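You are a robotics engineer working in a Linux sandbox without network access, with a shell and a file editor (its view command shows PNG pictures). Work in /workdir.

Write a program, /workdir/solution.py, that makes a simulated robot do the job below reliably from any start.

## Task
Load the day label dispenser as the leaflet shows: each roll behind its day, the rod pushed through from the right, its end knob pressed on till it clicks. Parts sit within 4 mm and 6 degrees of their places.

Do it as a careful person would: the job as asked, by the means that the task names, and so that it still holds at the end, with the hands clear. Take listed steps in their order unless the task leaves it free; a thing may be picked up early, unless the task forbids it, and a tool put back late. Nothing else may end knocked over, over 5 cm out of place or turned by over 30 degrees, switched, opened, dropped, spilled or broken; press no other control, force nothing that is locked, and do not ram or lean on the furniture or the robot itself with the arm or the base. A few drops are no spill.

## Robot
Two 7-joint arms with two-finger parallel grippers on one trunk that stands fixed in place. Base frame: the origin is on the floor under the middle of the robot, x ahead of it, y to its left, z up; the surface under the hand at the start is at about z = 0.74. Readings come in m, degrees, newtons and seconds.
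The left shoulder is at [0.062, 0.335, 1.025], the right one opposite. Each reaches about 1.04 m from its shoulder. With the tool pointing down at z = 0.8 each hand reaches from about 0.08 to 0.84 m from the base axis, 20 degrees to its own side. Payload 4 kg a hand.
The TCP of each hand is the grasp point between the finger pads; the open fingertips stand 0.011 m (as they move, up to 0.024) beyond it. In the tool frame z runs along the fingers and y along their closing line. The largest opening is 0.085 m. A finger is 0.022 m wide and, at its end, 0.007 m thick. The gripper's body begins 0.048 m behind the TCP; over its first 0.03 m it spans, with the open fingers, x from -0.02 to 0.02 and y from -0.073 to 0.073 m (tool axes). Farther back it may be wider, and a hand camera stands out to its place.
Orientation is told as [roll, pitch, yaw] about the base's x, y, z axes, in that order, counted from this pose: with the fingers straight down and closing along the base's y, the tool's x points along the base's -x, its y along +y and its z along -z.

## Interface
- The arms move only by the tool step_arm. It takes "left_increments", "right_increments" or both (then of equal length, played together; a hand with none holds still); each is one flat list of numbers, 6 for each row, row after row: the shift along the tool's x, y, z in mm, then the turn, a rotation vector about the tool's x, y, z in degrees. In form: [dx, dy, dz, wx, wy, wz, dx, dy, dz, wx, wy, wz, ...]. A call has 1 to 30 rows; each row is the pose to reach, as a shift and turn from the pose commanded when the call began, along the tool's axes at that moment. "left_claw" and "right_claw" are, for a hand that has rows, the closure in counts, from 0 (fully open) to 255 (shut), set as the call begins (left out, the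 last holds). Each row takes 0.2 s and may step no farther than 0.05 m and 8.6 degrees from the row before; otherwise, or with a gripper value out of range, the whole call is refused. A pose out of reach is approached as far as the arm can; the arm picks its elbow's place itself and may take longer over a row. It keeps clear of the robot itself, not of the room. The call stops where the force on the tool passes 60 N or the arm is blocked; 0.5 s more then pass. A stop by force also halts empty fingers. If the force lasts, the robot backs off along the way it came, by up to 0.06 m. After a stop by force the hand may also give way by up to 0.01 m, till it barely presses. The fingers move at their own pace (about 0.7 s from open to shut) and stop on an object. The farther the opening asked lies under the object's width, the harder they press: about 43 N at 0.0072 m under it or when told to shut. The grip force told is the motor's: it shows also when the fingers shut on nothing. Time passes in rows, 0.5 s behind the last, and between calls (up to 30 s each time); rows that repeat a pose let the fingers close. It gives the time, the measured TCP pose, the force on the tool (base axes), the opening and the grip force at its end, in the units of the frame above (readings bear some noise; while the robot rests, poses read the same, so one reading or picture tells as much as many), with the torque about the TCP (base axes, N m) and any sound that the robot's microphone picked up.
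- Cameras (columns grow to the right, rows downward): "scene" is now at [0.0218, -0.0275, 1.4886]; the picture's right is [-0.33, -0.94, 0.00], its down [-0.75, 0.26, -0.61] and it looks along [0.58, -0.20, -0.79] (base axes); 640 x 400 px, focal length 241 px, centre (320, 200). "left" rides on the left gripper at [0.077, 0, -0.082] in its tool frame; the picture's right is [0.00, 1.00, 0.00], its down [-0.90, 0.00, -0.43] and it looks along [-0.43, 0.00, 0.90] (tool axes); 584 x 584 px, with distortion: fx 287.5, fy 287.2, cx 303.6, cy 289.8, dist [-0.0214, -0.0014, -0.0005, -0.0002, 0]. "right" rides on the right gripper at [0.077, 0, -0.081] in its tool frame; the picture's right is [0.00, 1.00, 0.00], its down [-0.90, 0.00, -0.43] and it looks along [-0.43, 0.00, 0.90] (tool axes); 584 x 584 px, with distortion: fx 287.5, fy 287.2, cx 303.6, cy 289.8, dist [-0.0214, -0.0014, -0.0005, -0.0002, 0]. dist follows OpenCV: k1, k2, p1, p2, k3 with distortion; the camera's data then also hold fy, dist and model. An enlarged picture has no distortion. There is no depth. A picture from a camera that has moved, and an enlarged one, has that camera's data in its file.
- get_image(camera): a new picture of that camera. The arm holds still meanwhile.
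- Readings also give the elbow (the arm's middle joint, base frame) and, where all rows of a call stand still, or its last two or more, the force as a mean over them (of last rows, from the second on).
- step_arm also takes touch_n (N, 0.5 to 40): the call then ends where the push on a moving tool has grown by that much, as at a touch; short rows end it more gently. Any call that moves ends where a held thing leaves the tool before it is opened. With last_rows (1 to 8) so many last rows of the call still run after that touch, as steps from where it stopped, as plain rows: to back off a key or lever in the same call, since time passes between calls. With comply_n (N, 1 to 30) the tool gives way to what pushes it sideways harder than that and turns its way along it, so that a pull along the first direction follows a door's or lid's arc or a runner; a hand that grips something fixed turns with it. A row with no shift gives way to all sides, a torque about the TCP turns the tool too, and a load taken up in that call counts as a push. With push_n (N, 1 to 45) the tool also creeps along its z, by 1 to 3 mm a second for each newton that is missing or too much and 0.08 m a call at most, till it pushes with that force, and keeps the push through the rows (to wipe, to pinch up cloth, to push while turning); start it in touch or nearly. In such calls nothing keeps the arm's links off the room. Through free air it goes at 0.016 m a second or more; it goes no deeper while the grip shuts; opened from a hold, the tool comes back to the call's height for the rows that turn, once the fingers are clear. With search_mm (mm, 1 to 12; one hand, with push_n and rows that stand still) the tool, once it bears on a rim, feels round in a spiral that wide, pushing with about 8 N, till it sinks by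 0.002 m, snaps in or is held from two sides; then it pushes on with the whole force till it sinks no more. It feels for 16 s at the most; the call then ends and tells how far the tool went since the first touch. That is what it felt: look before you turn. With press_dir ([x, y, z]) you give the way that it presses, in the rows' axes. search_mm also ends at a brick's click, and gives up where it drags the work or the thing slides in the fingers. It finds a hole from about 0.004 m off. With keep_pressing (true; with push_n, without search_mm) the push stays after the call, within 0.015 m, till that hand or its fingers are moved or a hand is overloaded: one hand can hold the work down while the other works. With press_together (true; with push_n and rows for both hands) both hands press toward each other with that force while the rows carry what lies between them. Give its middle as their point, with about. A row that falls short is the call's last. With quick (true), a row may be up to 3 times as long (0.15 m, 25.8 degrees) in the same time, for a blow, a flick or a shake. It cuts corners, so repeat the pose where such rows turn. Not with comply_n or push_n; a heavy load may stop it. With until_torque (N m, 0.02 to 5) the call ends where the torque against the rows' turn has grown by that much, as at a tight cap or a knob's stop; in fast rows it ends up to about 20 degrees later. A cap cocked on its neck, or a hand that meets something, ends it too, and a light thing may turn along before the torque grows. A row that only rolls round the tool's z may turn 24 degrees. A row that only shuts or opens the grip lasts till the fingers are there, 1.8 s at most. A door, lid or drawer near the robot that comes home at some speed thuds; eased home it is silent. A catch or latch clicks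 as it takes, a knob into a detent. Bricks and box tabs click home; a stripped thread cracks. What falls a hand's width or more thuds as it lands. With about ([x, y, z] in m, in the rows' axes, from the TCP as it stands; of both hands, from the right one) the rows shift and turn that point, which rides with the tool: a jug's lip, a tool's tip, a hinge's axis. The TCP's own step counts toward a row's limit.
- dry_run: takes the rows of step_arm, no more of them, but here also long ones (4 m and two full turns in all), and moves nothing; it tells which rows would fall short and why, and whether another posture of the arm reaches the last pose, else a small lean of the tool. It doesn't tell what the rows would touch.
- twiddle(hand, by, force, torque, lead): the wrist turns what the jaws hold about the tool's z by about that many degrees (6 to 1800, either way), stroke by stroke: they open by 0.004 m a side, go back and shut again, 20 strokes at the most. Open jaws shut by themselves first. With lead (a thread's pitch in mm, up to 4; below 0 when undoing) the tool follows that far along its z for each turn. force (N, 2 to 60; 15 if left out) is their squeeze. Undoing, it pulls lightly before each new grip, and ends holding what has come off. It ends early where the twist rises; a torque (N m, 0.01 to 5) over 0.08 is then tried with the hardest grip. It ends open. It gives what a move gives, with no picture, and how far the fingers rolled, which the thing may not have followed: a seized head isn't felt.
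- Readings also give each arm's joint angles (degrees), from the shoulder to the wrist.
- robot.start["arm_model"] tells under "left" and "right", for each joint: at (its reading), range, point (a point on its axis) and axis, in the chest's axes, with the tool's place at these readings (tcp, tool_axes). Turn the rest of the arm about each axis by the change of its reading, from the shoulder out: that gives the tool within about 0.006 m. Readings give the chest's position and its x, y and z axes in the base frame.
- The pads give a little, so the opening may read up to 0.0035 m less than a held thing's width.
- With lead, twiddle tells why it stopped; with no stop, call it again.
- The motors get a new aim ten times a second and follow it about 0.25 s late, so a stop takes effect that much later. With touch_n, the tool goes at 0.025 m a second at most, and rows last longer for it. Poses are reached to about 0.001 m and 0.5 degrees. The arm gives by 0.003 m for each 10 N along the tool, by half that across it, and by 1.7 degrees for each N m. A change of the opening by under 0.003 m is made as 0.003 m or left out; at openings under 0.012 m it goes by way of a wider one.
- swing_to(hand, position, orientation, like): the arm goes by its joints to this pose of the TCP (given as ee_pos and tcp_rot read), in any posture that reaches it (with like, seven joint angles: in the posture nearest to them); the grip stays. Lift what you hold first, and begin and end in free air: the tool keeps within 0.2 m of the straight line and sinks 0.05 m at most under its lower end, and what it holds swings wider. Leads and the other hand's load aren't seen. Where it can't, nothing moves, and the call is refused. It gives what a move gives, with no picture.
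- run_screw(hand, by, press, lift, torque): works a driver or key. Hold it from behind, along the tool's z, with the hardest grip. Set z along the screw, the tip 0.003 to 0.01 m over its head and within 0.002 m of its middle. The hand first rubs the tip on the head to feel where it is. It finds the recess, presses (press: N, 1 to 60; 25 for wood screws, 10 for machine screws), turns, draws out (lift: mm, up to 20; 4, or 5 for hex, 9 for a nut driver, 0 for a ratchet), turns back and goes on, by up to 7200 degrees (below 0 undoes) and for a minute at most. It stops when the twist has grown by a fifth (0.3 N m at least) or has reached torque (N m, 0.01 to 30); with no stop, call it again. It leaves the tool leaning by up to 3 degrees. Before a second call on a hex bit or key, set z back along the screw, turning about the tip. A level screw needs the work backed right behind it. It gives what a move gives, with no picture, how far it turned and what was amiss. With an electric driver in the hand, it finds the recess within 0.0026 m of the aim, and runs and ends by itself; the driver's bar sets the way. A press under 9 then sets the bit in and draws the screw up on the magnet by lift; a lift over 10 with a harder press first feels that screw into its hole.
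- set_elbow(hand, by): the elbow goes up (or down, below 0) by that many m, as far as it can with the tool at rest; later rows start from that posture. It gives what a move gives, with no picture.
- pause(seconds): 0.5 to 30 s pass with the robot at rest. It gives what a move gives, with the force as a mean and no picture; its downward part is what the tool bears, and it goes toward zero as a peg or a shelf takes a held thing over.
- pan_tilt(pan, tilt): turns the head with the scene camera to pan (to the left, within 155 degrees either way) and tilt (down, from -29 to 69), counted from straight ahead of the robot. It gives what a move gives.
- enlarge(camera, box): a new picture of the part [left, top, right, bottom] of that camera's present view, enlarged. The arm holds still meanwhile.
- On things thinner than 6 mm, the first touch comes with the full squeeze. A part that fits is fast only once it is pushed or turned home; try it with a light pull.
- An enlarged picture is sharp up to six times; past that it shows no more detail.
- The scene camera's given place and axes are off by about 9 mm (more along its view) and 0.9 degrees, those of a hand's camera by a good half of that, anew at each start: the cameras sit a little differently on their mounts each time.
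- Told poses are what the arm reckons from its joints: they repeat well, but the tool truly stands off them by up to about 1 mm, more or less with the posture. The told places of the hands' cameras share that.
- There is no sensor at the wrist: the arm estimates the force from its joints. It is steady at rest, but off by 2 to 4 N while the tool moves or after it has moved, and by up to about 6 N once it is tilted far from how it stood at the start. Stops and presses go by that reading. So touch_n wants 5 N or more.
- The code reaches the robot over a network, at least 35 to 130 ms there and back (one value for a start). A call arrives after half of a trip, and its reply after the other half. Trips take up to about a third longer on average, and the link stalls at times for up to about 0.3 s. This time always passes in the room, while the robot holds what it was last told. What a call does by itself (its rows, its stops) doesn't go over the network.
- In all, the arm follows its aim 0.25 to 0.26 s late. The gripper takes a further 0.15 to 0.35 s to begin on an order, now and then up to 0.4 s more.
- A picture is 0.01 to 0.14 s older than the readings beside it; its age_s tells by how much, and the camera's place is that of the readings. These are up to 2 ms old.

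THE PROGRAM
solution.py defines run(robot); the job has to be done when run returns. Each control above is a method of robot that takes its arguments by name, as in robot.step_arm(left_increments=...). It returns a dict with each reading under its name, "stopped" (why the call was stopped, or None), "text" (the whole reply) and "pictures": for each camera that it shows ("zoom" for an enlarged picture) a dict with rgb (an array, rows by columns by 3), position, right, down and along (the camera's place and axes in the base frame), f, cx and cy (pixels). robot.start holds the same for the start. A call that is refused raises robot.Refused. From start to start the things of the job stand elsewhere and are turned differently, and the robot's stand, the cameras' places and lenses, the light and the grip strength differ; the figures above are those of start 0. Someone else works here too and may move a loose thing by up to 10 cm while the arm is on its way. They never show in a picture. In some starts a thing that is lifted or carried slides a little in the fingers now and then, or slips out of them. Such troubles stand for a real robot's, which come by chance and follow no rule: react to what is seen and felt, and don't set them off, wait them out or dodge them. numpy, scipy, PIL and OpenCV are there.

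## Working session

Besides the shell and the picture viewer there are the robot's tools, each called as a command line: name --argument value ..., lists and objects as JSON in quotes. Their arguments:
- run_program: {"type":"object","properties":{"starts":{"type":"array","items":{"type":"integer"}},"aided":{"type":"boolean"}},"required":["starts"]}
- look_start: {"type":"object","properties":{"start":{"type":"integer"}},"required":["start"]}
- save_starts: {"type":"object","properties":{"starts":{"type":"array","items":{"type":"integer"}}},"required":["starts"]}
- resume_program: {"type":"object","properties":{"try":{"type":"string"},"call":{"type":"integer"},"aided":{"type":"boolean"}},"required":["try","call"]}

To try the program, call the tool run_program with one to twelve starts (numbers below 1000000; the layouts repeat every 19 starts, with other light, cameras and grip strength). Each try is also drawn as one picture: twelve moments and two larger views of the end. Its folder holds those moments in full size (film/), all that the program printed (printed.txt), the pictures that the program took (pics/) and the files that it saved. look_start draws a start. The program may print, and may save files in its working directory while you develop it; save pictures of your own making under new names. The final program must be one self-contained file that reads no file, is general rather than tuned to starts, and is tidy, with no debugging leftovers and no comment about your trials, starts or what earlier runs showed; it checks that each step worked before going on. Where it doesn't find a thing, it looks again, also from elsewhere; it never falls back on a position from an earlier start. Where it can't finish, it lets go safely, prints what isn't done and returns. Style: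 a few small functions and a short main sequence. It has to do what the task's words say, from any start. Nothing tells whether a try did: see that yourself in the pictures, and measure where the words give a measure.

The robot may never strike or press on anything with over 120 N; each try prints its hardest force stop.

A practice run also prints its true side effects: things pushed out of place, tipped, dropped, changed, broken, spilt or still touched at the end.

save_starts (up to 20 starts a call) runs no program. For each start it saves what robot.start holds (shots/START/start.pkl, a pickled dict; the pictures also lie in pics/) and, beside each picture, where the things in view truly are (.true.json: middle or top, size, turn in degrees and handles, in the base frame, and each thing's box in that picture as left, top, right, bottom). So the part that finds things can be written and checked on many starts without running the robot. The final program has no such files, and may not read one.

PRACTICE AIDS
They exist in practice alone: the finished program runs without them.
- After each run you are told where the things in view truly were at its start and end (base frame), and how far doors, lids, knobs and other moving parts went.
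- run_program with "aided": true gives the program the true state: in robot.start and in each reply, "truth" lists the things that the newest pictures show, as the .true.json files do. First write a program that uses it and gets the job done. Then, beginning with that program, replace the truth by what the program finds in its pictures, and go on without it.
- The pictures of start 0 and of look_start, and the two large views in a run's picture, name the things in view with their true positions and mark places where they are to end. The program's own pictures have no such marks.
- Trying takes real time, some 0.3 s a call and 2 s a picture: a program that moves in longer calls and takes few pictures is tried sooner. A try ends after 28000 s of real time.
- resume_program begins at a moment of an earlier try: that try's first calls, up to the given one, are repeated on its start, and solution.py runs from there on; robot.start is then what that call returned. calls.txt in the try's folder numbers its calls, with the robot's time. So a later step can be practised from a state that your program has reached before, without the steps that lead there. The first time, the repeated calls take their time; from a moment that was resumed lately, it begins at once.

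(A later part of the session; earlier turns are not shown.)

```bash
cd /workdir; cat dev/vis.py
```

```text
# ---------------------------------------------------------------- shapes, as lists of convex bodies

def box(xs, ys, zs):
    return np.array(list(product(xs, ys, zs)), float)


def lathe(*rings):
    """A body that is round about y, from the (y, radius) of its rings."""
    return np.array([[r * np.cos(a), y, r * np.sin(a)] for y, r in rings for a in np.arange(24) * np.pi / 12])


def bay(i):
    """The y of a day's bay, counted from Monday."""
    return (3 - i) * 31.0


def tips(width):
    """How far the fingertips stand beyond the TCP."""
    return np.interp(width, [0, 25, 52, 69, 85], [24.2, 23.9, 20.8, 16.6, 11])


def gripper(width):
    """The fingers and their body in the tool's frame."""
    tip, y = tips(width), width / 2
    joint = box((-15, 15), (y + 1, y + 20), [tip - 40])
    side = [np.r_[joint, box((-12, 12), (y - 1, y + 9), [tip + 1])], np.r_[joint, box((-21, 21), (12, 76), [-75])]]
    return side + [body * [1, -1, 1] for body in side] + [box((-38, 38), (-45, 45), (-78, -68))]


def filled(bodies):
    """Points all over and inside the bodies."""
    return np.concatenate([(body[:, None] * t + body * (1 - t)).reshape(-1, 3) for body in bodies for t in (0.25, 0.5)])


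def overlap(points, hulls):
    """How deep the points reach into any of the convex hulls."""
    return max(-(points @ hull.equations[:, :3].T + hull.equations[:, 3]).max(1).min() for hull in hulls)


CAMERA = [box((50, 100), (-24, 24), (-110, -70))]
TABLE_TOP = [box((0, 1500), (-1000, 1000), (TABLE - 100, TABLE - 2))]

# The dispenser
STRIP = [box((-60.6, -41.4), (bay(i) - 13.9, bay(i) + 13.9), [10.4]) for i in range(7)]
STRIP_CORNERS = box((-63, -39), (-112, 112), [10.4])
TUB = [box((-38, 38), (-113, 113), (10, 33))]
BUSH = [lathe((0, 12))]
SIDE_WALL = [box((28, 37), (-113, 113), (0, 31.5))]
END_WALL = [box((-37, 37), (-113, -107), (0, 56))]
CASE = [box((-65, 44), (-113, 113), (0, 10))] + [wall * [k, k, 1] for k in (-1, 1) for wall in SIDE_WALL + END_WALL]
ENVELOPE = [box((-67, 46), (-115, 115), (0, 12)), box((-39, 39), (-115, 115), (0, 60))]
MARKINGS = [box((-63, -37), (-112, 112), [10.4]), box([-37], (-112, 112), (10, 31))]
MARKINGS += [lathe((y - 3, 14), (y + 3, 14)) + [0, 0, 38] for y in (-110, 110)]

# The parts
DIVIDER = [np.r_[box((-32.5, 32.5), (-1.5, 1.5), (-66, -8)), box((-13, 13), (-1.5, 1.5), [10])]]
DIVIDER_EDGE = [np.r_[box([32.5], (-1.5, 1.5), (-66, -8)), box([19], (-1.5, 1.5), [4.5])]]
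DIVIDER_HOLE = np.array([0, 0, -38.0])
DIVIDER_LEANS = [shift(z=-66) @ turn(x=angle) @ shift(z=66) for angle in (0, -6, 6)]
ROLL = [lathe((-12, 25.8), (12, 25.8))]
ROD = [lathe((-13, 9.5), (-11, 11.5), (13, 11.5)), lathe((13, 5), (252, 5), (253, 4))]
KNOB = [lathe((-13, 12), (11, 12), (13, 10))]

# Their rests, each in the frame of the part on it
STAND = [box((-38, 38), (-22, 22), (-74, -67)), box((-33, 33), (-7, 7), (-74, -52))]
RACK = [box((-33, 33), (-32, 32), (-33.5, -19))]
ROD_REST = [box((-22, 22), (20, 227), (-27, -23))] + [box((-14, 14), (y - 6, y + 6), (-27, 0)) for y in (40, 207)]
KNOB_REST = [box((-16, 16), (-20, 20), (-20, -10))]


# ---------------------------------------------------------------- fitting shapes to pictures

# How far a fit may stray from its guess along and about x, y and z
LEVEL, FREE = (6, 6, 0.5, 0, 0, 8), (8, 8, 8, 12, 12, 12)


class View:
    """A picture with its camera's pose and a mask of the pixels that count."""

    def __init__(self, picture, mount=np.eye(4)):
        self.told = shift(*1000 * picture["position"])
        axes = np.stack([picture["right"], picture["down"], picture["along"]], 1)
        self.told[:3, :3] = Rotation.from_matrix(axes).as_matrix()
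        self.pose = self.told @ mount
        self.f = np.array([picture["f"], picture.get("fy", picture["f"])])
        self.centre = np.array([picture["cx"], picture["cy"]]) - 0.5
        self.dist = np.array(picture.get("dist", np.zeros(5)), float)
        self.rgb = picture["rgb"].astype(np.float32)
        self.size = np.array(self.rgb.shape[1::-1])
        self.free = np.ones(self.rgb.shape[:2], np.uint8)

    def __iter__(self):
        """One view may stand where several are taken."""
        yield self

    def project(self, points, pose=None):
        q = apply(inv(self.pose if pose is None else pose), points)
        x, y = np.moveaxis(np.clip(q[..., :2] / np.maximum(q[..., 2:], 1.0), -2.5, 2.5), -1, 0)
        k1, k2, p1, p2, _ = self.dist
        r = x * x + y * y
        s = 1 + r * (k1 + r * k2)
        bent = [x * s + 2 * p1 * x * y + p2 * (r + 2 * x * x), y * s + p1 * (r + 2 * y * y) + 2 * p2 * x * y]
        return self.centre + self.f * np.stack(bent, -1)

    def without(self, bodies, T=np.eye(4)):
        """This view with all that lies behind the bodies left out."""
        view = copy(self)
        view.free = self.free.copy()
        for body in bodies:
            cv2.fillConvexPoly(view.free, cv2.convexHull(self.project(apply(T, body)).round().astype(np.int32)), 0)
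        return view

    def shows(self, uv):
        rows = uv.reshape(len(uv), -1, 2).astype(np.float32)
        return cv2.remap(self.free, rows, None, cv2.INTER_NEAREST).reshape(uv.shape[:-1]) > 0

    def sample(self, uv):
        return cv2.remap(self.rgb, uv.astype(np.float32), None, cv2.INTER_LINEAR, borderMode=cv2.BORDER_REPLICATE)

    def colours(self, points):
        return self.sample(self.project(points)[None])[0]

    def facing(self, T):
        """The cosine of the angle between the y of T and the way to the camera."""
        return unit(apply(inv(T), self.pose[:3, 3]))[1]


def outline(view, body, T):
    """Points round a convex body's silhouette, with the outward normals that it has there in the picture."""
    uv = view.project(apply(T, body))
    a = cv2.convexHull(uv.astype(np.float32), returnPoints=False)[:, 0]
    b = np.roll(a, -1)
    length = norm(uv[b] - uv[a], axis=1)
    density = np.ptp(body, axis=0).max() ** 0.5 * 8 / length.sum()
    counts = np.where(length > 8, np.maximum(length * density, 3), 1).astype(int)
    side = np.repeat(np.arange(len(a)), counts)
    t = np.concatenate([(np.arange(n) + 1) / (n + 1) for n in counts])[:, None]
    normal = (uv[b] - uv[a])[:, ::-1] * [1, -1] / (length[:, None] + 1e-9)
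    return body[a[side]] * (1 - t) + body[b[side]] * t, normal[side]


def nearest_edges(view, uv, normal, span, sign):
    """Along each normal the nearest strong edge within the span, and its merit."""
    steps = np.arange(-np.ceil(span.max()) - 3, np.ceil(span.max()) + 3.1, 0.5)
    line = uv[:, None] + steps[:, None] * normal[:, None]
    profile = sum(view.sample(line + k * normal[:, None, ::-1] * [1, -1]) for k in (-1.5, 0, 1.5)) / 3
    slope = 2 * gaussian_filter1d(profile, 1.6, axis=1, order=1) / (profile.mean((1, 2), keepdims=True) + 20)
    strength = (slope * sign).max(2) if sign else norm(slope, axis=2)
    crest = (strength >= np.roll(strength, 1, 1)) & (strength > np.roll(strength, -1, 1))
    away = np.abs(steps) / span[:, None]
    merit = (crest & (away <= 1)) * np.clip(strength - 0.015, 0, 0.25) ** 0.5 * np.exp(-away ** 2)
    k = merit.argmax(1).clip(1, len(steps) - 2)
    a, b, c = (strength[np.arange(len(k)), k + d] for d in (-1, 0, 1))
    offset = steps[k] + 0.25 * np.clip((a - c) / (a - 2 * b + c - 1e-9), -2, 2)
    return uv + offset[:, None] * normal, merit.max(1)


def match(view, bodies, T, reach, sign):
    """Pairs the bodies' outline with edges within reach; sign is 1 for dark bodies, -1 for bright ones, 0 for any."""
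    points, normal = (np.concatenate(part) for part in zip(*(outline(view, body, T) for body in bodies)))
    uv = view.project(apply(T, points))
    seen = view.shows(uv)
    points, uv, normal = points[seen], uv[seen], normal[seen]
    scale = view.f[0] / np.maximum(apply(inv(view.pose) @ T, points)[:, 2], 20)
    edges, merit = nearest_edges(view, uv, normal, np.maximum(reach * scale, 1.5), sign) if seen.any() else (uv, scale)
    return points, edges, normal, scale, merit


def fit(views, bodies, T, slack, reaches=(4, 2.5, 1.5, 1), sign=0):
    """Moves the bodies from T till their outline lies on the pictures' edges."""
    slack = np.r_[slack, 0.3]
    free, start, v = np.flatnonzero(slack), T, np.zeros(7)

    def misses(view, points, edges, normal, scale, merit):
        pixels = ((view.project(apply(start @ twist(v), points)) - edges) * normal).sum(1) + v[6]
        return np.where(merit > 0, pixels / np.maximum(scale, 1.5), 99)

    def cost(values):
        v[free] = values
        e = np.concatenate([misses(*pairs) for pairs in matches]) / (0.25 * reach)
        return np.r_[np.sign(e) * np.sqrt(np.log1p(e * e)), values / slack[free]]

    for reach in reaches:
        matches = [(view, *match(view, bodies, T, reach, sign)) for view in views]
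        v[free] = least_squares(cost, v[free], method="lm", xtol=1e-3, ftol=1e-5).x
        T = start @ twist(v)
    miss = np.concatenate([misses(*pairs) for pairs in matches])
    return T, (np.abs(miss) < 0.5).sum() / max(len(miss), 25)


def best(fits):
    return max(fits, key=lambda found: found[1], default=(None, 0))


def contrast(views, bodies, T, reach, sign):
    merit = np.concatenate([match(view, bodies, T, reach, sign)[4] for view in views])
    return merit.sum() / max(len(merit), 25)


def promising(views, bodies, guesses, sign):
    return sorted(guesses, key=lambda T: -contrast(views, bodies, T, 3, sign))[:3]


def best_fit(views, bodies, guesses, slack, sign=0):
    fits = (fit(views, bodies, T, slack, sign=sign) for T in promising(views, bodies, guesses, sign))
    return max(fits, key=lambda found: found[1] + contrast(views, bodies, found[0], 1, sign))


# ---------------------------------------------------------------- searching the table top

# Hue and brightness of each day's colour; None is black
DAYS = {"Monday": (220, 1.1), "Tuesday": (48, 1.35), "Wednesday": (1, 1.15), "Thursday": (21, 0.62),
        "Friday": (133, 0.85), "Saturday": (25, 1.35), "Sunday": None}
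CELL = 2.5
GRID = np.stack(np.meshgrid(np.arange(200, 1000, CELL), np.arange(-720, 720, CELL), indexing="ij"), -1)


def white(pixels):
    grey = pixels.mean(1)
    return np.median(pixels[grey >= np.median(grey)], 0)


def plan(view, height):
    """The picture of the table top laid flat at that height, in colours relative to the table's."""
    uv = view.project(np.dstack([GRID, np.full(GRID.shape[:2], TABLE + height)]))
    rgb, seen = view.sample(uv), view.shows(uv)
    rgb /= white(rgb[seen])
    soft = cv2.blur(rgb, (5, 5))
    bare = seen & (np.ptp(soft, axis=2) < 0.07 * soft.mean(2)) & (soft.mean(2) > 0.7)
    patches = cv2.findContours(bare.astype(np.uint8), cv2.RETR_EXTERNAL, cv2.CHAIN_APPROX_SIMPLE)[0]
    top = np.zeros(seen.shape, np.uint8)
    for contour in sorted(patches, key=cv2.contourArea)[-1:]:
        cv2.fillConvexPoly(top, cv2.convexHull(contour), 1)
    return np.where((seen & (top > 0))[..., None], rgb, 1.0).astype(np.float32)


def likeness(rgb, colour):
    """How much each pixel has the colour."""
    hue, sat, val = np.moveaxis(cv2.cvtColor(rgb, cv2.COLOR_RGB2HSV), -1, 0)
    if colour is None:
        return np.clip((0.55 - val) / 0.2, 0, 1) * np.clip((0.4 - sat) / 0.15, 0, 1)
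    off = ((hue - colour[0] + 180) % 360 - 180) / 14, np.log((val + 0.01) / colour[1]) / 0.55
    return np.exp(-off[0] ** 2 - off[1] ** 2) * np.clip((sat - 0.25) / 0.2, 0, 1)


def colour_at(view, T):
    """The day's colour that prevails on the roll at T."""
    near = norm(GRID - T[:2, 3], axis=2) < 20
    rgb = plan(view, T[2, 3] - TABLE + 12)[near][None]
    return max(DAYS.values(), key=lambda colour: likeness(rgb, colour).sum())


def peaks(maps, spots, yaws, count, gap=5):
    """The poses at which each spot lies highest on its map."""
    top, top_yaw = np.full(GRID.shape[:2], -9.0), np.zeros(GRID.shape[:2])
    for yaw in yaws:
        total = sum(cv2.warpAffine(image, np.array([[1, 0, -y], [0, 1, -x]]), image.shape[::-1])
                    for image, (x, y, _) in zip(maps, apply(turn(z=yaw), spots) / CELL))
        top_yaw[total > top] = yaw
        top = np.maximum(top, total)
    found, highest = [], top.max()
    while len(found) < count and top.max() > 0.3 * highest:
        i, j = np.unravel_index(top.argmax(), top.shape)
        found.append(shift(*GRID[i, j], TABLE) @ turn(z=top_yaw[i, j]))
        cv2.circle(top, (int(j), int(i)), gap, -9, -1)
    return found


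def find_patches(like, width):
    """The places of that width that stand higher on the map than all around them."""
    n = round(width / CELL)
    like = cv2.GaussianBlur(like, (0, 0), n / 4)
    ring = cv2.circle(np.zeros((2 * n + 1, 2 * n + 1), np.uint8), (n, n), n, 1)
    return peaks([like - cv2.dilate(like, ring)], [[0, 0, 0]], [0], 6, n)


def fit_strip(view, T, slack=(5, 5, 1, 0, 0, 3)):
    view = view.without(TUB, T)
    guesses = [T @ shift(x, y) for x in range(-9, 10, 3) for y in (-4, 0, 4)]
    return best(fit(view, STRIP, G, slack, (5, 3, 2, 1), 1) for G in promising(view, STRIP, guesses, 1))


def find_dispenser(view):
    """Finds the dispenser by the row of colours on its day strip."""
    rgb = plan(view, 10)
    maps = [cv2.blur(likeness(rgb, colour), (11, 11)) for colour in DAYS.values()]
    strips = peaks(maps, [[0, bay(i), 0] for i in range(7)], range(0, 360, 3), 4)
    return best(fit_strip(view, T @ shift(51), (10, 10, 5, 1, 1, 5)) for T in strips)


def find_stand(view):
    """Finds the dividers' stand as a long dark bar."""
    dark = likeness(plan(view, 8), None)
    bar = cv2.blur(dark, (25, 25)) - cv2.blur(dark, (51, 51))
    return peaks([bar] * 7, [[0, y, 0] for y in range(-105, 106, 35)], range(-90, 90, 3), 1)


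def cover(like, eye, body, poses):
    """For each pose, how much higher the map lies just inside the body's shadow on the table than just outside."""
    rays = body @ poses[:, :3, :3].transpose(0, 2, 1) + poses[:, None, :3, 3] - eye
    cast = (eye[:2] + rays[..., :2] * (TABLE - eye[2]) / rays[..., 2:] - GRID[0, 0]) / CELL
    rim = np.take_along_axis(cast, (cast @ lathe((0, 1)).T[::2]).argmax(1)[..., None], 1)
    side = np.roll(rim, -1, 1) - rim
    length = norm(side, axis=2) + 1e-6
    out = 1.5 * side[..., ::-1] * [1, -1] / length[..., None]
    step = sum(-sign * map_coordinates(like, (rim + t * side + sign * out).T, order=1).T
               for t in (0.17, 0.5, 0.83) for sign in (-1, 1))
    return (step * length).sum(1) / (length.sum(1) + 20)


def tumble(like, eye, spot, body, mark):
    """Likely poses of a body that may lie any way up, with its mark on the ray from the eye to the spot."""
    dice = np.random.default_rng(0)
    poses = np.tile(np.eye(4), (4000, 1, 1))
    poses[:, :3, :3] = turns = Rotation.random(4000, dice).as_matrix()
    heights = dice.uniform(-70, 85, 4000).clip(0) - ((body - mark) @ turns[:, 2].T).min(0)
    poses[:, :3, 3] = spot + (eye - spot) * heights[:, None] / (eye[2] - TABLE) - turns @ mark
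    poses = poses[cover(like, eye, body, poses).argsort()[-30:]]
    for size in (1, 0.7, 0.4):
        nudges = np.array([twist(v) for v in dice.normal(0, size, (60, 6)) * [3, 3, 3, 7, 7, 7]] + [np.eye(4)])
        tried = poses[:, None] @ shift(*mark) @ nudges @ shift(*-mark)
        scores = cover(like, eye, body, tried.reshape(-1, 4, 4)).reshape(30, -1)
        poses = tried[np.arange(30), scores.argmax(1)]
    return poses[scores.max(1).argsort()[:-13:-1]]


def find_strays(view, part):
    """Yields likely poses for each place that looks like the part; a divider shows by the dark hole in its face."""
    rgb, eye = plan(view, 0), view.pose[:3, 3]
    if part.bodies is DIVIDER:
        for T in find_patches(-rgb.min(2), 15):
            face = np.median(rgb[np.abs(norm(GRID - T[:2, 3], axis=2) - 15) < 2], 0)
            yield tumble(np.exp(-(norm(rgb / face - 1, axis=2) / 0.25) ** 2), eye, T[:3, 3], DIVIDER[0], DIVIDER_HOLE)
    else:
        like = likeness(rgb, part.colour)
        like = np.max([like] + [level * binary_fill_holes(like > level) for level in (0.3, 0.5, 0.7)], 0)
        for T in find_patches(like, 1.1 * part.width):
            poses = tumble(like, eye, T[:3, 3], part.bodies[0], np.zeros(3))
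            flat = [shift(*eye + ray * (TABLE + 12 - eye[2]) / ray[2]) @ turn(x=90) for ray in poses[:4, :3, 3] - eye]
            yield [*poses, *flat]


# ---------------------------------------------------------------- measuring the parts

def details(view, part, T):
    """A part's bodies with the rims of the face that it turns to the camera."""
    cosine = view.facing(T)
    if part.bodies is ROLL and abs(cosine) > 0.2:
        return ROLL + [lathe((12 * np.sign(cosine), radius)) for radius in (25.8, 14)]
    if part.bodies is KNOB and abs(cosine) > 0.2:
        return KNOB + ([lathe((11, 12)), lathe((13, 10))] if cosine > 0 else [lathe((-13, 12)), lathe((-13, 5.3))])
    if part.bodies is DIVIDER and abs(cosine) > 0.4:
        return DIVIDER + [lathe((1.5 * np.sign(cosine), 6.5)) + DIVIDER_HOLE]
    return part.bodies


def measure(views, part, guesses, slack):
    """The best fit of a part. A divider counts only with a bright and even face, the rod mostly by its dark head."""
    view, standing = next(iter(views)), part.bodies is DIVIDER and not all(slack)
    T, support = best_fit(views, DIVIDER if standing else details(view, part, guesses[0]), guesses, slack, -standing)
    if part.bodies is DIVIDER:
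        face = view.colours(apply(T, box((-25, -13, 13, 25), [0], (-55, -40, -27, -14))))
        even = abs(view.facing(T)) < 0.4 or np.median(norm(face / np.median(face, 0) - 1, axis=1)) < 0.35
        support *= even and np.median(face) > 0.48 * np.percentile(view.rgb, 80)
    if part.bodies is ROD:
        support = min(support + 0.25, fit(views, ROD[:1], T, (2, 2, 0, 0, 0, 1), (2.5, 1.5), 1)[1])
    return T, support


def tinted(view, colour):
    """The view with each pixel as bright as it is like the colour, and with print filled in."""
    like = likeness(view.rgb / white(view.rgb[view.free > 0]), colour)
    view = copy(view)
    view.rgb = np.dstack([200 * cv2.morphologyEx(np.minimum(like, 0.4), cv2.MORPH_CLOSE, np.ones((15, 15)))] * 3)
    return view


def measure_tinted(views, part, guesses):
    """Fits a round part to its colour first, then to the pictures' edges with either end forward."""
    T, share = best_fit([tinted(view, part.colour) for view in views], part.bodies, guesses, FREE, -1)
    ends = T, T @ turn(z=180)
    T, support = best(fit(views, details(views[0], part, G), G, (1, 1, 1, 3, 3, 3), (1.5, 1)) for G in ends)
    return T, (share + support) / 2


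def measure_fallen(views, part, T, ray):
    """Searches ever more widely round a pose that was seen along the ray."""
    dice, fits = np.random.default_rng(0), []
    angles = [3, 3, 0.5] if part.bodies is ROD else [8, 8, 6]
    for spread in (0.4, 1, 2, 3, 4, 1):
        middle = part.corners(T).mean(0)
        nudges = dice.normal(0, spread, (100, 7)) * [1, 1, 1, *angles, 6]
        guesses = [shift(*middle + v[6] * ray) @ twist(v) @ shift(*-middle) @ T for v in nudges]
        guesses = [shift(z=max(TABLE - part.corners(G)[:, 2].min(), 0)) @ G for G in guesses]
        fits.append(measure_tinted(views, part, guesses) if part.squat else measure(views, part, guesses, FREE))
        T, support = best(fits)
        if support > 0.9:
            break
    return T, support


def fit_held_divider(view, T):
    """The camera sees a held divider edge-on: its sides, and its outermost corner against the dark dispenser."""
    T, support = fit(view, DIVIDER_EDGE, T, (0, 1, 0, 0.5, 0, 0), sign=-1)
    corner = -66 if apply(inv(T), view.pose[:3, 3])[0] > 32.5 else -8
    slides = np.arange(-15, 15, 0.1)
    level = view.colours(apply(T, box(32.3 + slides, [0], [corner]))).mean(1)
    return T @ shift(slides[gaussian_filter1d(level, 2, order=1).argmin()]), support


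def fit_droop(view, T):
    """The camera sees a held rod from behind: its tip lies at the first sharp change along its back."""
    poses = [T @ turn(x=angle) for angle in np.arange(-10, 7, 0.025)]
    uv = view.project([apply(G, box(np.arange(-1.5, 1.6, 0.25), [252], [4.9])) for G in poses])
    level = np.log(view.sample(uv).mean(1) + 10)
    change = norm(gaussian_filter1d(level, 4, axis=0, order=1), axis=1) * view.shows(uv).all(1)
    first = (change > 0.012).argmax()
    return poses[first + change[first:first + 12].argmax()]


def fit_held_rod(view, tip, T):
    """Finds the head, then the droop from the enlarged tip, and the sideways turn from the shaft."""
    guesses = [T @ shift(0, y, z) for y, z in product(range(-8, 9, 4), repeat=2)]
    head, _ = best_fit(view, ROD[:1], guesses, (0.5, 2, 2, 1, 0, 0))
    T = fit_droop(tip, shift(*(head - T)[:3, 3]) @ T)
    T, support = best_fit(view, ROD, [T @ turn(z=yaw) for yaw in (-0.6, 0, 0.6)], (0.5, 1, 1, 0, 0, 1))
    found = fit_droop(tip, T)
    return found, support * (between(found[:3, 1], T[:3, 1]) < 2)


def hollow(view, T):
    """Whether a dark hole shows where a knob at T has its cap."""
    red = view.colours(apply(T, lathe((13, 2), (13, 4), (13, 6))))[:, 0]
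    return view.facing(T) > 0.3 and np.percentile(red, 10) < 0.7 * np.percentile(red, 70)


def printed(view, T):
    """Whether the top of a roll at T shows print."""
    arc = np.radians(np.arange(-45, 45, 2.0))
    lines = np.array([[[25.8 * np.sin(a), y, 25.8 * np.cos(a)] for a in arc] for y in (-2, 0, 2)])
    rgb = view.sample(view.project(apply(T, lines)))
    steps = np.abs(rgb[:, 2:] - rgb[:, :-2]).max(2)
    log('print', np.percentile(steps, 92) / rgb.mean())
    return np.percentile(steps, 92) > 0.5 * rgb.mean()
```

```bash
cd /workdir; cat dev/hand.py
```

```text
# ---------------------------------------------------------------- parts and grips

@dataclass(eq=False)
class Part:
    name: str
    bodies: list
    rest: list
    seat: np.ndarray                  # its place in the dispenser's frame
    width: float                      # between the fingers, in the usual grip
    play: float                       # how much wider they open for it
    near: tuple = (0, 0)              # where to begin looking for it, from the dispenser
    colour: tuple = None
    hands: tuple = ("left", "right")  # those that can put it in
    pose: np.ndarray = None           # where it is, if that is known
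    seen: np.ndarray = None           # where it was last
    home: np.ndarray = None           # where it was on its rest
    astray: bool = False              # whether it may have left its rest

    @property
    def squat(self):
        return self.bodies is ROLL or self.bodies is KNOB

    def corners(self, T):
        return apply(T, np.concatenate(self.bodies))

    def hub(self, T):
        """The middle of its hole, or of the rod's head."""
        return apply(T, DIVIDER_HOLE * (self.bodies is DIVIDER))

    def lose(self):
        """Keeps its last known pose only as the place to look first."""
        self.pose, self.seen, self.astray = None, self.seen if self.pose is None else self.pose, True


@dataclass(eq=False)
class Grip:
    """A hand at H in the frame of a part at T. A usual grip is one that the part can be put in its place with."""
    hand: "Hand"
    T: np.ndarray
    H: np.ndarray
    width: float
    gape: float
    usual: bool = True
    cost: float = 0

    @property
    def goal(self):
        return self.T @ self.H

    def resembles(self, other):
        A, B = self.goal, other.goal
        return abs(A[:3, 1] @ B[:3, 1]) > 0.9 and A[:3, 2] @ B[:3, 2] > 0.98 and apart(A, B) < 12

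    def has_room(self, hulls):
        """Whether the gripper with its camera is clear of the hulls on its way in, and when it shuts."""
        ways = [(self.width, 0)] + [(self.gape, back) for back in (0, 15, 30, 50)]
        return all(overlap(apply(self.goal @ shift(z=-back), filled(gripper(width) + CAMERA)), hulls) < 1.1
                   for width, back in ways)


def across(hand, width, depth, back=0.0, lean=0.0, tilt=0.0):
    """The pose of a hand that shuts along x, its fingertips that deep and its camera to its own side."""
    return (shift(y=back * hand.side) @ turn(y=-lean) @ turn(x=-tilt * hand.side) @ turn(z=180 + 90 * hand.side)
            @ DOWN @ shift(z=depth - tips(width)))


def grasp(hand, part, lean, share=1.0):
    """The usual pose of the hand on a part; the more it leans, the less deep it goes, to keep off the part's rest."""
    if part.bodies is DIVIDER:
        return turn(y=-lean) @ turn(z=180) @ DOWN @ shift(z=26 * share - 24)
    back, tilt, depth, room = {"rod": (3.5, 25, 9, 23), "knob": (3, 8, 6, 11)}.get(part.name, (0, 0, 14, 30))
    room -= ((part.width + part.play) / 2 + 7) * np.sin(np.radians(abs(lean))) + 11 * np.sin(np.radians(tilt))
    return across(hand, part.width, max(min(room, depth * share), 3), back, lean, tilt)


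def least_lean(hand, part, *poses):
    """The least lean at which the arm reaches the part at all the poses."""
    return next((lean for lean in range(0, 45, 3) if all(hand.reaches(T @ grasp(hand, part, lean)) for T in poses)), 45)


def usual_grips(hand, part, T, seat):
    flat = part.bodies is DIVIDER
    ends = [turn(z=0), turn(z=180)] if len(part.hands) == 2 else [turn(z=0)]
    effort = least_lean(hand, part, seat)
    for end, side, lean, share in product(ends, [0] if flat else [0, 180], range(-45, 46, 3), (1, 0.6, 0.25)):
        H = grasp(hand, part, lean, share)
        if hand.name in part.hands and (not flat or lean > -16 and hand.reaches(seat @ H)):
            cost = effort + 40 * (1 - share) + flat * abs(lean - effort) / 3
            yield Grip(hand, T @ end @ turn(y=side), H, part.width, part.width + part.play, True, cost)


def other_holds(hand, part, T):
    """Where jaws fit on a fallen part: its pose, theirs on it, their width, the cost of each depth, and of the hold."""
    if part.bodies is DIVIDER:
        depths = {6: 0, 4.5: 1, 3: 3, 1.5: 30, 0: 60, -1.5: 90}
        yield T, shift(z=-33), 3, {-16: 0, -22: 24}, 100
        yield T, shift(z=-28) @ turn(x=90), 76, depths, 125
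        for z, cost in (-40, 100), (-22, 110), (-55, 110):
            yield T, shift(z=z) @ turn(z=90), 65, depths, cost
    elif part.squat:
        for angle in range(0, 180, 15):
            yield T @ turn(y=angle), turn(x=90), part.width, {4: 0, 0: 5, -4: 20}, 100
        yield T, np.eye(4), np.ptp(part.bodies[0][:, 1]), {5: 0, -3: 10}, 125
    elif hand.name in part.hands and part.home is not None and T[2, 3] < TABLE + 20:
        for angle, y in product(range(45, 136, 5), range(60, 181, 20)):
            yield T @ turn(y=angle), shift(y=y) @ turn(x=90), 10, {6: 0, 4: 2, 2: 10}, abs(y - 120) / 5 - 60


def other_grips(hand, part, T):
    for pose, jaws, width, depths, cost in other_holds(hand, part, T):
        gape = min(width + (8 if part.bodies is ROD else 14), 85)
        for angle, spin, depth in product(range(0, 360, 6), (0, 180), depths):
            H = jaws @ turn(y=angle) @ turn(z=spin) @ shift(z=depth - tips(width))
            in_the_way = abs(100 - between(H[:3, 2], DOWN[:3, 2])) / 3 if part.bodies is DIVIDER else 0
            yield Grip(hand, pose, H, width, gape, False, cost + depths[depth] + in_the_way)


def meeting(left, right):
    """How a part must be turned so that two hands on it come from above, each from its own side."""
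    up, aside = -unit(left[:3, 2] + right[:3, 2] + 1e-6), unit(right[:3, 2] - left[:3, 2] + 1e-6)
    T = np.eye(4)
    T[:3, :3] = np.cross(aside, up), aside, up
    return T


# ---------------------------------------------------------------- hands

class Hand:
    """An arm with its gripper and camera. While it has a part, held is that part's pose in the tool's frame."""

    def __init__(self, robot, name):
        self.robot, self.name = robot, name
        self.side = 1 if name == "left" else -1
        self.shoulder = np.array([62.0, 335.0 * self.side, 1025.0])
        self.rest = shift(380, 440 * self.side, 980) @ turn(z=180) @ DOWN
        self.other = self.part = self.grip = self.held = None
        self.heard = ""
        self.read(robot.pause(seconds=0.5))
        self.whole = View(robot.get_image(camera=name)["pictures"][name])
        self.lens = inv(self.pose) @ self.whole.told
        self.mount = np.eye(4)

    def read(self, reply):
        angles = Rotation.from_euler("xyz", reply[self.name + "_tcp_rot"], degrees=True).as_rotvec(degrees=True)
        self.aim = self.pose = twist(np.r_[1000 * np.array(reply[self.name + "_ee_pos"]), angles]) @ DOWN
        self.opening, self.joints = 1000 * reply[self.name + "_opening"], reply[self.name + "_joint angles"]
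        self.force = np.array(reply[self.name + "_wrist_force"])
        self.heard += str(reply.get("heard"))

    def check(self, reply):
        """Raises Slipped if the fingers have lost their part."""
        told = f"({self.name} hand): the held thing left" in str(reply["stopped"])
        if self.part and (told or 1000 * reply[self.name + "_opening"] < max(self.grip.width - 5, 1.2)):
            self.part.pose, self.part = self.carried(), None
            raise Slipped

    def clicked(self):
        return "snap" in self.heard or "click" in self.heard

    def at(self, goal):
        return norm(untwist(inv(goal) @ self.pose)) < 5

    def reaches(self, T):
        return all(norm(apply(T, [0, 0, z]) - self.shoulder) < 715 for z in (-310, -360))

    def wound(self, T):
        """How far the wrist is turned at T, counted from where the camera stands away from the shoulder."""
        return np.angle(complex(*T[:2, 0]) / complex(*(T[:3, 3] - self.shoulder)[:2]), deg=True)

    def strain(self, T):
        """How awkward a pose is; infinite for one that the arm can't take."""
        slant, spin = between(T[:3, 2], DOWN[:3, 2]), abs(self.wound(T))
        return slant + max(spin - 120, 0) if slant < 56 and spin < 155 and self.reaches(T) else np.inf

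    def safe_height(self):
        """The height at which the hand and what it holds pass over all that stands on the table."""
        hang = self.pose[2, 3] - self.part.corners(self.carried())[:, 2].min() if self.part else 0
        return TABLE + max(125, 102 + hang)

    def raised(self, T):
        return shift(z=max(self.safe_height() - T[2, 3], 0)) @ T

    def leaned(self, T, angle):
        """T leaned about its origin toward the shoulder."""
        axis = unit((T[:3, 3] - self.shoulder)[1::-1] * [1, -1])
        return shift(*T[:3, 3]) @ turn(*angle * axis) @ shift(*-T[:3, 3]) @ T

    def eased(self, T):
        """T at the safe height or above, leaned as much as the reach asks."""
        T = self.raised(T)
        return next(filter(self.reaches, (self.leaned(T, angle) for angle in range(0, 13, 2))), T)

    # Moving

    def play(self, path, width=None, **options):
        """Goes through the poses, a row for each, unless it is stopped or falls too far behind to go on."""
        if width is not None:
            options[self.name + "_claw"] = int(np.clip(3 * (85 - width), 0, 255))
        for i in range(0, len(path), 30):
            rows = [float(v) for T in path[i:i + 30] for v in untwist(inv(self.aim) @ T)]
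            try:
                reply = self.robot.step_arm(**{self.name + "_increments": rows}, **options)
            except self.robot.Refused:
                return
            self.read(reply)
            self.check(reply)
            self.other.check(reply)
            if reply["stopped"]:
                return
            goal = path[i:i + 30][-1]
            if apart(goal, self.pose) < 2.5:
                self.aim = goal @ twist(0.3 * untwist(inv(goal) @ self.pose))

    def move(self, *poses, step=40.0, **options):
        """Goes straight from pose to pose, in rows no longer than the step."""
        path = []
        for last, goal in zip((self.aim,) + poses, poses):
            way = untwist(inv(last) @ goal)
            n = int(max(norm(way[:3]) / step, norm(way[3:]) / 8.0)) + 1
            path += [last @ twist(way * (i + 1) / n) for i in range(n)]
        self.play(path, **options)

    def cross(self, goal, **options):
        """Up, across and down to the goal; the wrist turns the way that keeps it off its stops."""
        up, over = self.eased(self.pose), self.eased(goal)
        midway = shift(*(up + over)[:3, 3] / 2) @ DOWN
        far = max(norm(untwist(inv(up) @ over)[3:]), abs(self.wound(up) - self.wound(over))) > 130
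        self.move(up, *[midway @ turn(z=self.wound(midway))] if far else [], over, goal, **options)
        return self.at(goal)

    def unwind(self):
        """Rises, and swings the arm into an easy posture."""
        height = self.safe_height() + 60
        for _ in range(4):
            if self.pose[2, 3] < height - 5:
                self.move(shift(z=height - self.pose[2, 3]) @ self.pose)
        place = [0.5, 0.15 * self.side, 0.98] if self.part else list(self.rest[:3, 3] / 1000)
        with suppress(self.robot.Refused):
            reply = self.robot.swing_to(hand=self.name, position=place, orientation=[0, 0, 180],
                                        like=[0, 20, 0, 90, 0, 70, 0])
            self.read(reply)
            self.check(reply)

    def travel(self, goal, **options):
        """Goes to the goal, by way of an easier posture if need be; tells whether it got there."""
        cramped = abs(self.joints[4]) > 75 or self.joints[5] < 10 or abs(self.joints[6]) > 165
        if not (cramped and self.other.at(self.other.rest)) and self.cross(goal, **options):
            return True
        log('unwind', self.name, self.joints, inv(goal) @ self.pose)
        self.unwind()
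        return self.cross(goal, **options)

    def park(self):
        if not self.at(self.rest):
            self.travel(self.rest)

    def alone(self):
        """This hand, with the other out of its way if that is empty."""
        if not self.other.part:
            self.other.park()
        return self

    # Looking

    def facing(self, T, distance):
        """The pose from which the camera looks along the -z of T at its origin."""
        return T @ DOWN @ shift(0.15 * distance, 0, -distance) @ shift(*-self.lens[:3, 3])

    def hover(self, target, distance, spin=180, lean=0, **options):
        """Takes the camera to where it looks down on the target, leaning as much as the reach asks."""
        for angle in range(lean, 60, 3):
            T = self.raised(self.facing(self.leaned(shift(*target) @ turn(z=spin), angle), distance))
            if self.reaches(T):
                break
        self.travel(T, **options)

    def spin(self, part):
        """How far round the hand is turned while it works on the part."""
        return 180 + 90 * self.side * part.squat

    def frame(self, points, margin):
        """The square of the camera's view that holds the points."""
        around = (points[:, None] + box(*[(-margin, margin)] * 3)).reshape(-1, 3)
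        uv = self.whole.project(around, self.pose @ self.lens @ self.mount).clip(0, self.whole.size)
        half = max(np.ptp(uv, axis=0).max() / 2, 48)
        middle = ((uv.min(0) + uv.max(0)) / 2).clip(half, self.whole.size - half)
        return [int(v) for v in np.r_[middle - half, middle + half]]

    def look(self, points=None, margin=10):
        """A view from the hand's camera without the fingers, enlarged round the points if any are given."""
        if points is None:
            picture = self.robot.get_image(camera=self.name)["pictures"][self.name]
        else:
            picture = self.robot.enlarge(camera=self.name, box=self.frame(points, margin))["pictures"]["zoom"]
        view = View(picture, self.mount).without(gripper(self.opening), self.pose)
        offered = self.other.part and not self.part
        return view.without(gripper(self.other.opening), self.other.pose) if offered else view

    def survey(self, points=None, margin=10):
        """Like look, but without what the hand holds."""
        view = self.look(points, margin)
        return view.without(self.part.bodies, self.carried()) if self.part else view

    # Holding

    def poise(self, grip):
        return self.travel(grip.goal @ shift(z=-50), width=grip.gape)

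    def seize(self, part, grip):
        """From the poise, shuts the fingers on the part; backs off again if they don't find it."""
        self.move(grip.goal @ shift(z=-35), width=grip.gape)
        self.move(grip.goal, step=5, touch_n=8)
        log('reach', part.name, inv(grip.goal) @ self.pose)
        if apart(self.pose, grip.goal) < 4:
            self.play([self.aim], grip.width - 8)
            log('grip', self.opening)
            if -2 < self.opening - grip.width < (0.7 if part.bodies is KNOB and grip.usual else 1.5):
                self.part, self.grip, self.held = part, grip, inv(self.pose) @ grip.T
                return True
            self.play([self.aim], grip.gape)
        self.move(self.pose @ shift(z=-50), step=15)
        return False

    def release(self):
        self.part.pose, self.part = self.carried(), None
        self.play([self.aim], self.grip.width + 8)
        self.move(self.pose @ shift(z=-45), step=12)

    def carried(self):
        """The held part's pose."""
        return self.pose @ self.held

    def holding(self, T):
        """The hand's pose that puts the held part at T."""
        return T @ inv(self.held)

    def slides(self):
        """The poses that the held part may have slid to."""
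        pad = self.pose @ shift(z=tips(self.grip.width) - 8)
        return [pad @ twist([x, 0, z, 0, angle, 0]) @ inv(pad) @ self.carried()
                for x in (0, -5, 5) for z in (0, -4, 4, 8, 12, 16, 20, 25) for angle in (0, -5, 5, -12, 12)]

    def adopt(self, T, support):
        """Takes a sound fit as the held part's pose."""
        log('held', self.part.name, support, self.opening, inv(self.carried()) @ T)
        if support > 0.55:
            self.held = inv(self.pose) @ T
        return bool(support > 0.55)

    def feed(self, T, way, step):
        """Pushes the held part along the way to T for as long as it keeps going; gives how far short it stays."""
        before, short = np.inf, (T - self.carried())[:3, 3] @ way
        while 0.7 < short < before - 1.5:
            self.move(self.holding(T), step=step, touch_n=7)
            before, short = short, (T - self.carried())[:3, 3] @ way
        return short


class Job:
    """The hands, the parts, and what is known of their places; base is the dispenser's pose."""

    def __init__(self, robot):
        self.robot, self.dice = robot, np.random.default_rng(0)
        self.hands = self.left, self.right = Hand(robot, "left"), Hand(robot, "right")
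        self.left.other, self.right.other = self.right, self.left
        self.case = Part("dispenser", CASE, [], np.eye(4), 74, 11)
        self.dividers = [Part(f"divider {i + 1}", DIVIDER, STAND, shift(0, bay(i + 0.5), 76), 3, 20, (-80, -280))
                         for i in range(6)]
        self.rolls = [Part(f"{day} roll", ROLL, RACK, shift(0, bay(i), 35.5), 51, 20, (-140, 110), DAYS[day])
                      for i, day in enumerate(DAYS)]
        self.rod = Part("rod", ROD, ROD_REST, shift(0, -126, 38), 23, 16, (80, -240), None, ("right",))
        self.knob = Part("knob", KNOB, KNOB_REST, shift(0, 126, 38), 24, 11, (30, 220), DAYS["Wednesday"], ("left",))
        self.parts = self.dividers + self.rolls + [self.rod, self.knob]
        self.waiting = list(self.parts)
        self.base = shift(580, 0, TABLE)

    def nearest(self, point):
        return min(self.hands, key=lambda hand: norm(point - hand.shoulder)).alone()

    def located(self):
        return [part for part in self.parts if part.pose is not None]

    def vacant(self, part, T):
        """Whether no other part is known to be where this one would be at T."""
        return all(norm(other.hub(other.pose) - part.hub(T)) > 14 for other in self.located())

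    def rests(self, parts):
        return [apply(part.home, body) for part in parts if part.home is not None for body in part.rest]

    def obstacles(self, part):
        """What a hand must keep off at the part, the table first."""
        bodies = [apply(other.pose, body) for other in self.located() if other is not part for body in other.bodies]
        bodies += [apply(self.base, body) for body in CASE] + (self.rests(self.parts) if part.astray else [])
        return [ConvexHull(body) for body in TABLE_TOP + bodies]
```

```bash
cd /workdir; cat dev/core.py dev/dbg.py dev/drop.py dev/t6.py br.py ed.py; sed -n 310,348p dev/job.py
```

```text
"""Loads the day label dispenser: dividers, rolls, rod, end knob.

Lengths are in mm, angles in degrees, poses are 4 x 4 matrices. The dispenser's frame lies on the table under the middle
of the rod, with x away from the day strip and y toward Monday. Every round part has its axis along its own y.
A fit is a pose with its support, the share of the thing's outline that lies on edges in the pictures.
"""
from contextlib import suppress
from copy import copy
from dataclasses import dataclass, replace
from itertools import product

import cv2
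import numpy as np
from numpy.linalg import inv, norm
from scipy.ndimage import binary_fill_holes, gaussian_filter1d, map_coordinates
from scipy.optimize import least_squares
from scipy.spatial import ConvexHull
from scipy.spatial.transform import Rotation

TABLE = 740.0
DOWN = np.diag([-1.0, 1.0, -1.0, 1.0])


class Unfinished(Exception):
    """The job can't go on."""


class Slipped(Exception):
    """A part has left the fingers."""


# ---------------------------------------------------------------- poses

def shift(x=0.0, y=0.0, z=0.0):
    T = np.eye(4)
    T[:3, 3] = x, y, z
    return T


def turn(x=0.0, y=0.0, z=0.0):
    T = np.eye(4)
    T[:3, :3] = Rotation.from_rotvec([x, y, z], degrees=True).as_matrix()
    return T


def twist(v):
    return shift(*v[:3]) @ turn(*v[3:6])


def untwist(T):
    return np.r_[T[:3, 3], Rotation.from_matrix(T[:3, :3]).as_rotvec(degrees=True)]


def apply(T, points):
    return np.asarray(points, float) @ T[:3, :3].T + T[:3, 3]


def nudged(T, xs, ys, yaws):
    return [T @ shift(x, y) @ turn(z=yaw) for x, y, yaw in product(xs, ys, yaws)]


def heading(T):
    return np.degrees(np.arctan2(-T[0, 1], T[1, 1]))


def apart(A, B):
    return norm(A[:3, 3] - B[:3, 3])


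def unit(v):
    return v / norm(v)


def between(a, b):
    return np.degrees(np.arccos(np.clip(unit(a) @ unit(b), -1, 1)))


def forward(T):
    return T if abs(heading(T)) < 90 else T @ turn(z=180)


def on_table(T):
    return shift(*T[:2, 3], TABLE) @ turn(z=heading(T))


def upright(T):
    """T rolled about its y till its z is uppermost."""
    return T @ turn(y=np.degrees(np.arctan2(T[2, 0], T[2, 2])))


# ---- development only
_state = {'reply': None, 'n': 0}


def _fmt(v):
    if isinstance(v, np.ndarray) and v.shape == (4, 4):
        return _fmt(untwist(v))
    if isinstance(v, (np.ndarray, list, tuple)):
        return '[' + ' '.join(_fmt(x) for x in v) + ']'
    if isinstance(v, (float, np.floating)):
        return f'{v:.2f}' if abs(v) < 1.5 else f'{v:.1f}'
    return str(v)


_logfile = open('log.txt', 'w')


def log(*a):
    print(_state['n'], *map(_fmt, a), file=_logfile, flush=True)


class _Spy:
    def __init__(self, robot):
        self.robot, self.start, self.Refused = robot, robot.start, robot.Refused
        self.last = {}

    def __getattr__(self, name):
        def call(**k):
            r = getattr(self.robot, name)(**k)
            _state['n'] += 1
            if r.get('stopped') and ('touch_n' not in k or 'touch' not in r['stopped'] and 'force' not in r['stopped']):
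                log('STOP', name, r['stopped'][:200])
            for line in r['text'].splitlines():
                if any(w in line.lower() for w in ('sound', 'click', 'thud', 'heard')):
                    log('SOUND', line[:200])
            _watch(r)
            if name in ('enlarge', 'get_image') and r.get('truth'):
                print(_state['n'], [(t['name'], t['centre'], t['yaw'], t['tilt']) for t in r['truth']], file=_truthfile, flush=True)
            return r
        return call


_truthfile = open('truth.txt', 'w')
_run = run


def run(robot):
    _run(_Spy(robot))


def _keep(job):
    import pickle
    state = dict(base=job.base, mounts=[h.mount for h in job.hands], poses=[p.pose for p in job.parts],
                 waiting=[job.parts.index(p) for p in job.waiting], homes=[p.home for p in job.parts])
    pickle.dump(state, open(f"state{_state['n']:03d}.pkl", 'wb'))


def _restore(robot, path):
    import pickle
    state = pickle.load(open(path, 'rb'))
    job = _state['job'] = Job(robot)
    job.base, job.waiting = state['base'], [job.parts[i] for i in state['waiting']]
    for h, m in zip(job.hands, state['mounts']):
        h.mount = m
    for p, T in zip(job.parts, state['poses']):
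        p.pose = T
    for p, T, r in zip(job.parts, state.get('homes', state['poses']), state.get('rests', [None] * 15)):
        p.home = T
        if r is not None:
            old = box((-39, 39), (-25, 25), (-74, -52)) if p in job.dividers else p.rest[0] if p is not job.rod else box((-18, 18), (20, 227), (-27, -12))
            p.home = np.r_[np.linalg.lstsq(np.c_[old, np.ones(8)], r, rcond=None)[0].T, [[0, 0, 0, 1]]]
    return job


def _watch(r):
    job = _state.get('job')
    for hand in job.hands if job and r.get('truth') and 'left_ee_pos' in r else ():
        if hand.part:
            probe = copy(hand)
            probe.read(r)
            T = probe.pose @ hand.held
            mid = apply(T, [0, 0, -28] if hand.part.bodies is DIVIDER else [0, 120, 0] if hand.part.bodies is ROD else [0, 0, 0])
            kind = {'divider': 'roll divider', 'rod': 'dispenser rod', 'dispenser': 'xx'}.get(hand.part.name.split()[0], hand.part.name.lower().split()[0])
            near = [t for t in r['truth'] if kind in t['name'] and 'pad' not in t['name'] and 'rest' not in t['name']]
            if near:
                t = min(near, key=lambda t: norm(1000 * np.array(t['centre']) - mid))
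                off = 1000 * np.array(t['centre']) - mid
                last = _state.get(hand.name, np.zeros(3))
                if norm(off) > 4 and norm(off - last) > 3:
                    log('TRUE', hand.part.name, 'off', off, 'at', 1000 * np.array(t['centre']), t['yaw'], t['tilt'], probe.opening)
                _state[hand.name] = off


_play = Hand.play
_dice = np.random.default_rng()
_armed = set()


def _dropping(self, path, width=None, **options):
    part = self.part
    if part and part.name in _armed and len(path) > 5 and not options and apart(path[-1], path[0]) > 60:
        _armed.discard(part.name)
        k = min(int(_dice.integers(1, 19)), len(path))
        _play(self, path[:k])
        T, grip = self.pose @ self.held, self.grip
        self.part = None
        _play(self, path[k:k + 4] or [self.aim], grip.width + 9)
        _play(self, [self.aim], max(grip.width - 8, 0))
        log('DROP', part.name, k, len(path), T)
        part.pose = T
        raise Slipped
    _play(self, path, width, **options)


Hand.play = _dropping
_mount = install


def _mounting(self, part, step):
    if part.name not in _state and _dice.random() < CHANCE['d' if part.bodies is DIVIDER else 'r' if part.bodies is ROLL else part.name]:
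        _armed.add(part.name)
    _state[part.name] = n = _state['n']
    try:
        _mount(self, part, step)
        log('MOUNTED', part.name, _state['n'] - n)
    except Unfinished as e:
        log('GAVEUP', part.name, _state['n'] - n, e)
        raise


install = _mounting
CHANCE = dict(d=0.12, r=0.45, rod=0.25, knob=0.5)


def run(robot):
    job = _restore(_Spy(robot), '/workdir/runs/064_start4013/state337.pkl')
    global push_through
    push, count = push_through, []

    def push_through(hand, seat, bush):
        count.append(0)
        if len(count) < 3:
            hand.held = hand.held @ turn(x=2 if len(count) == 1 else -2)
        return push(hand, seat, bush)

    log('thread', thread(job, job.rod))
    let_go(job)
import sys, pickle, json, glob, os, numpy as np, cv2
src = ''.join(open(f'dev/{n}.py').read() for n in ('core','vis','hand','job'))
exec(src); log=lambda *a: None
np.set_printoptions(precision=2, suppress=True)
def load(p):
    d = json.load(open(p[:-4]+'.json')); d = {a: np.array(b) if isinstance(b, list) else b for a,b in d.items()}
    d['rgb'] = cv2.imread(p)[...,::-1]
    return View(d)
P='runs/069_start4019/pics/'
part = Part('Thursday roll', ROLL, RACK, np.eye(4), 51, 20, (0,0), DAYS['Thursday'])
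for ov, zs in ('354_left', [355]), ('360_right',[365]), ('373_left',[374]), ('383_left',[384]), ('407_left',[408]), ('490_left',[]), ('507_right',[509]):
    view = load(P+ov+'.png')
    rgb = plan(view, 24)
    for n, guesses in enumerate(find_strays(view, part)):
        T = guesses[0]
        near = norm(GRID - T[:2, 3], axis=2) < 20
        px = plan(view, T[2, 3] - TABLE + 12)[near][None]
        print(ov, n, T[:3,3], 'hsv', np.median(cv2.cvtColor(px, cv2.COLOR_RGB2HSV)[0],0), {d[:3]: round(float(likeness(px,c).mean()),2) for d,c in DAYS.items() if likeness(px,c).mean()>0.03})
        if abs(T[0,3]-515)<25 and abs(T[1,3]-55)<30:
            for z in zs:
                close = load(P+f'{z}_zoom.png')
                F, s = best(measure(close, part, [g], FREE) for g in guesses)
                print('    fit', round(s,2), F[:3,3], F[:3,1], colour_at(view, F))
J='/workdir/dev/job.py'; H='/workdir/dev/hand.py'; V='/workdir/dev/vis.py'; C='/workdir/dev/core.py'; G='/workdir/dev/dbg.py'
def sub(f,a,b):
    s=open(f).read(); assert s.count(a)==1,(f,s.count(a),a); open(f,'w').write(s.replace(a,b))
def span(f,a,b,new):
    s=open(f).read(); i=s.index(a); j=s.index(b,i) if b else len(s); open(f,'w').write(s[:i]+new+s[j:])
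def dislodge(job, part):
    """Draws a divider that lies awkwardly into the open with the fingertips."""
    normal = part.pose[:3, 1] * np.sign(part.pose[2, 1])
    way = way_out(job, part, normal)
    spot = apply(part.pose, [0, 0, -26]) + 12 * np.cross(normal, np.cross(way, normal))
    hand = job.nearest(spot)
    poses = [shift(*spot) @ turn(y=-lean) @ turn(z=180) @ DOWN @ shift(z=-tips(0)) for lean in range(0, 60, 5)]
    H = next(filter(hand.reaches, poses), poses[-1])
    if hand.travel(shift(z=20) @ H, width=12):
        hand.move(shift(z=-10) @ H, step=3, touch_n=6)
        log('drag', inv(H) @ hand.pose, way)
        hand.move(shift(*50 * way) @ hand.pose, step=3, push_n=7)
        log('dragged', inv(H) @ hand.pose)
        hand.move(shift(z=30) @ hand.pose)
        sight(job, hand, part)


def plan_pass(job, giver):
    """The easiest grip that the other hand has room for, and the giver's pose for it."""
    taker, own = giver.other, inv(giver.held)
    place = shift(min(job.base[0, 3], 600), np.clip(job.base[1, 3], -50, 50), TABLE + 165)
    place = place @ turn(z=job.dice.uniform(-15, 15))
    hulls = [ConvexHull(apply(own, body)) for body in gripper(giver.grip.width) + CAMERA]
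    plans = []
    for grip in all_grips(job, taker, giver.part, np.eye(4)):
        T = place @ meeting(*[own, grip.goal][::giver.side])
        grip.cost += giver.strain(T @ own) + taker.strain(T @ grip.goal)
        grip.cost += 2 * abs(90 - between(own[:3, 2], grip.goal[:3, 2]))
        plans.append((grip, T @ own))
    plans.sort(key=lambda option: option[0].cost)
    return next(((grip, H) for grip, H in plans if grip.cost < np.inf and grip.has_room(hulls)), (None, None))


def pass_over(job, giver):
    """The other hand takes the part over in a better grip; gives the hand that holds it then."""
    taker, part = giver.other, giver.part
    giver.move(giver.raised(giver.pose))
    if giver.grip.width > 10:
        giver.adopt(*measure(giver.look(part.corners(giver.carried()), 20), part, giver.slides(), (3, 3, 3, 4, 4, 4)))
```

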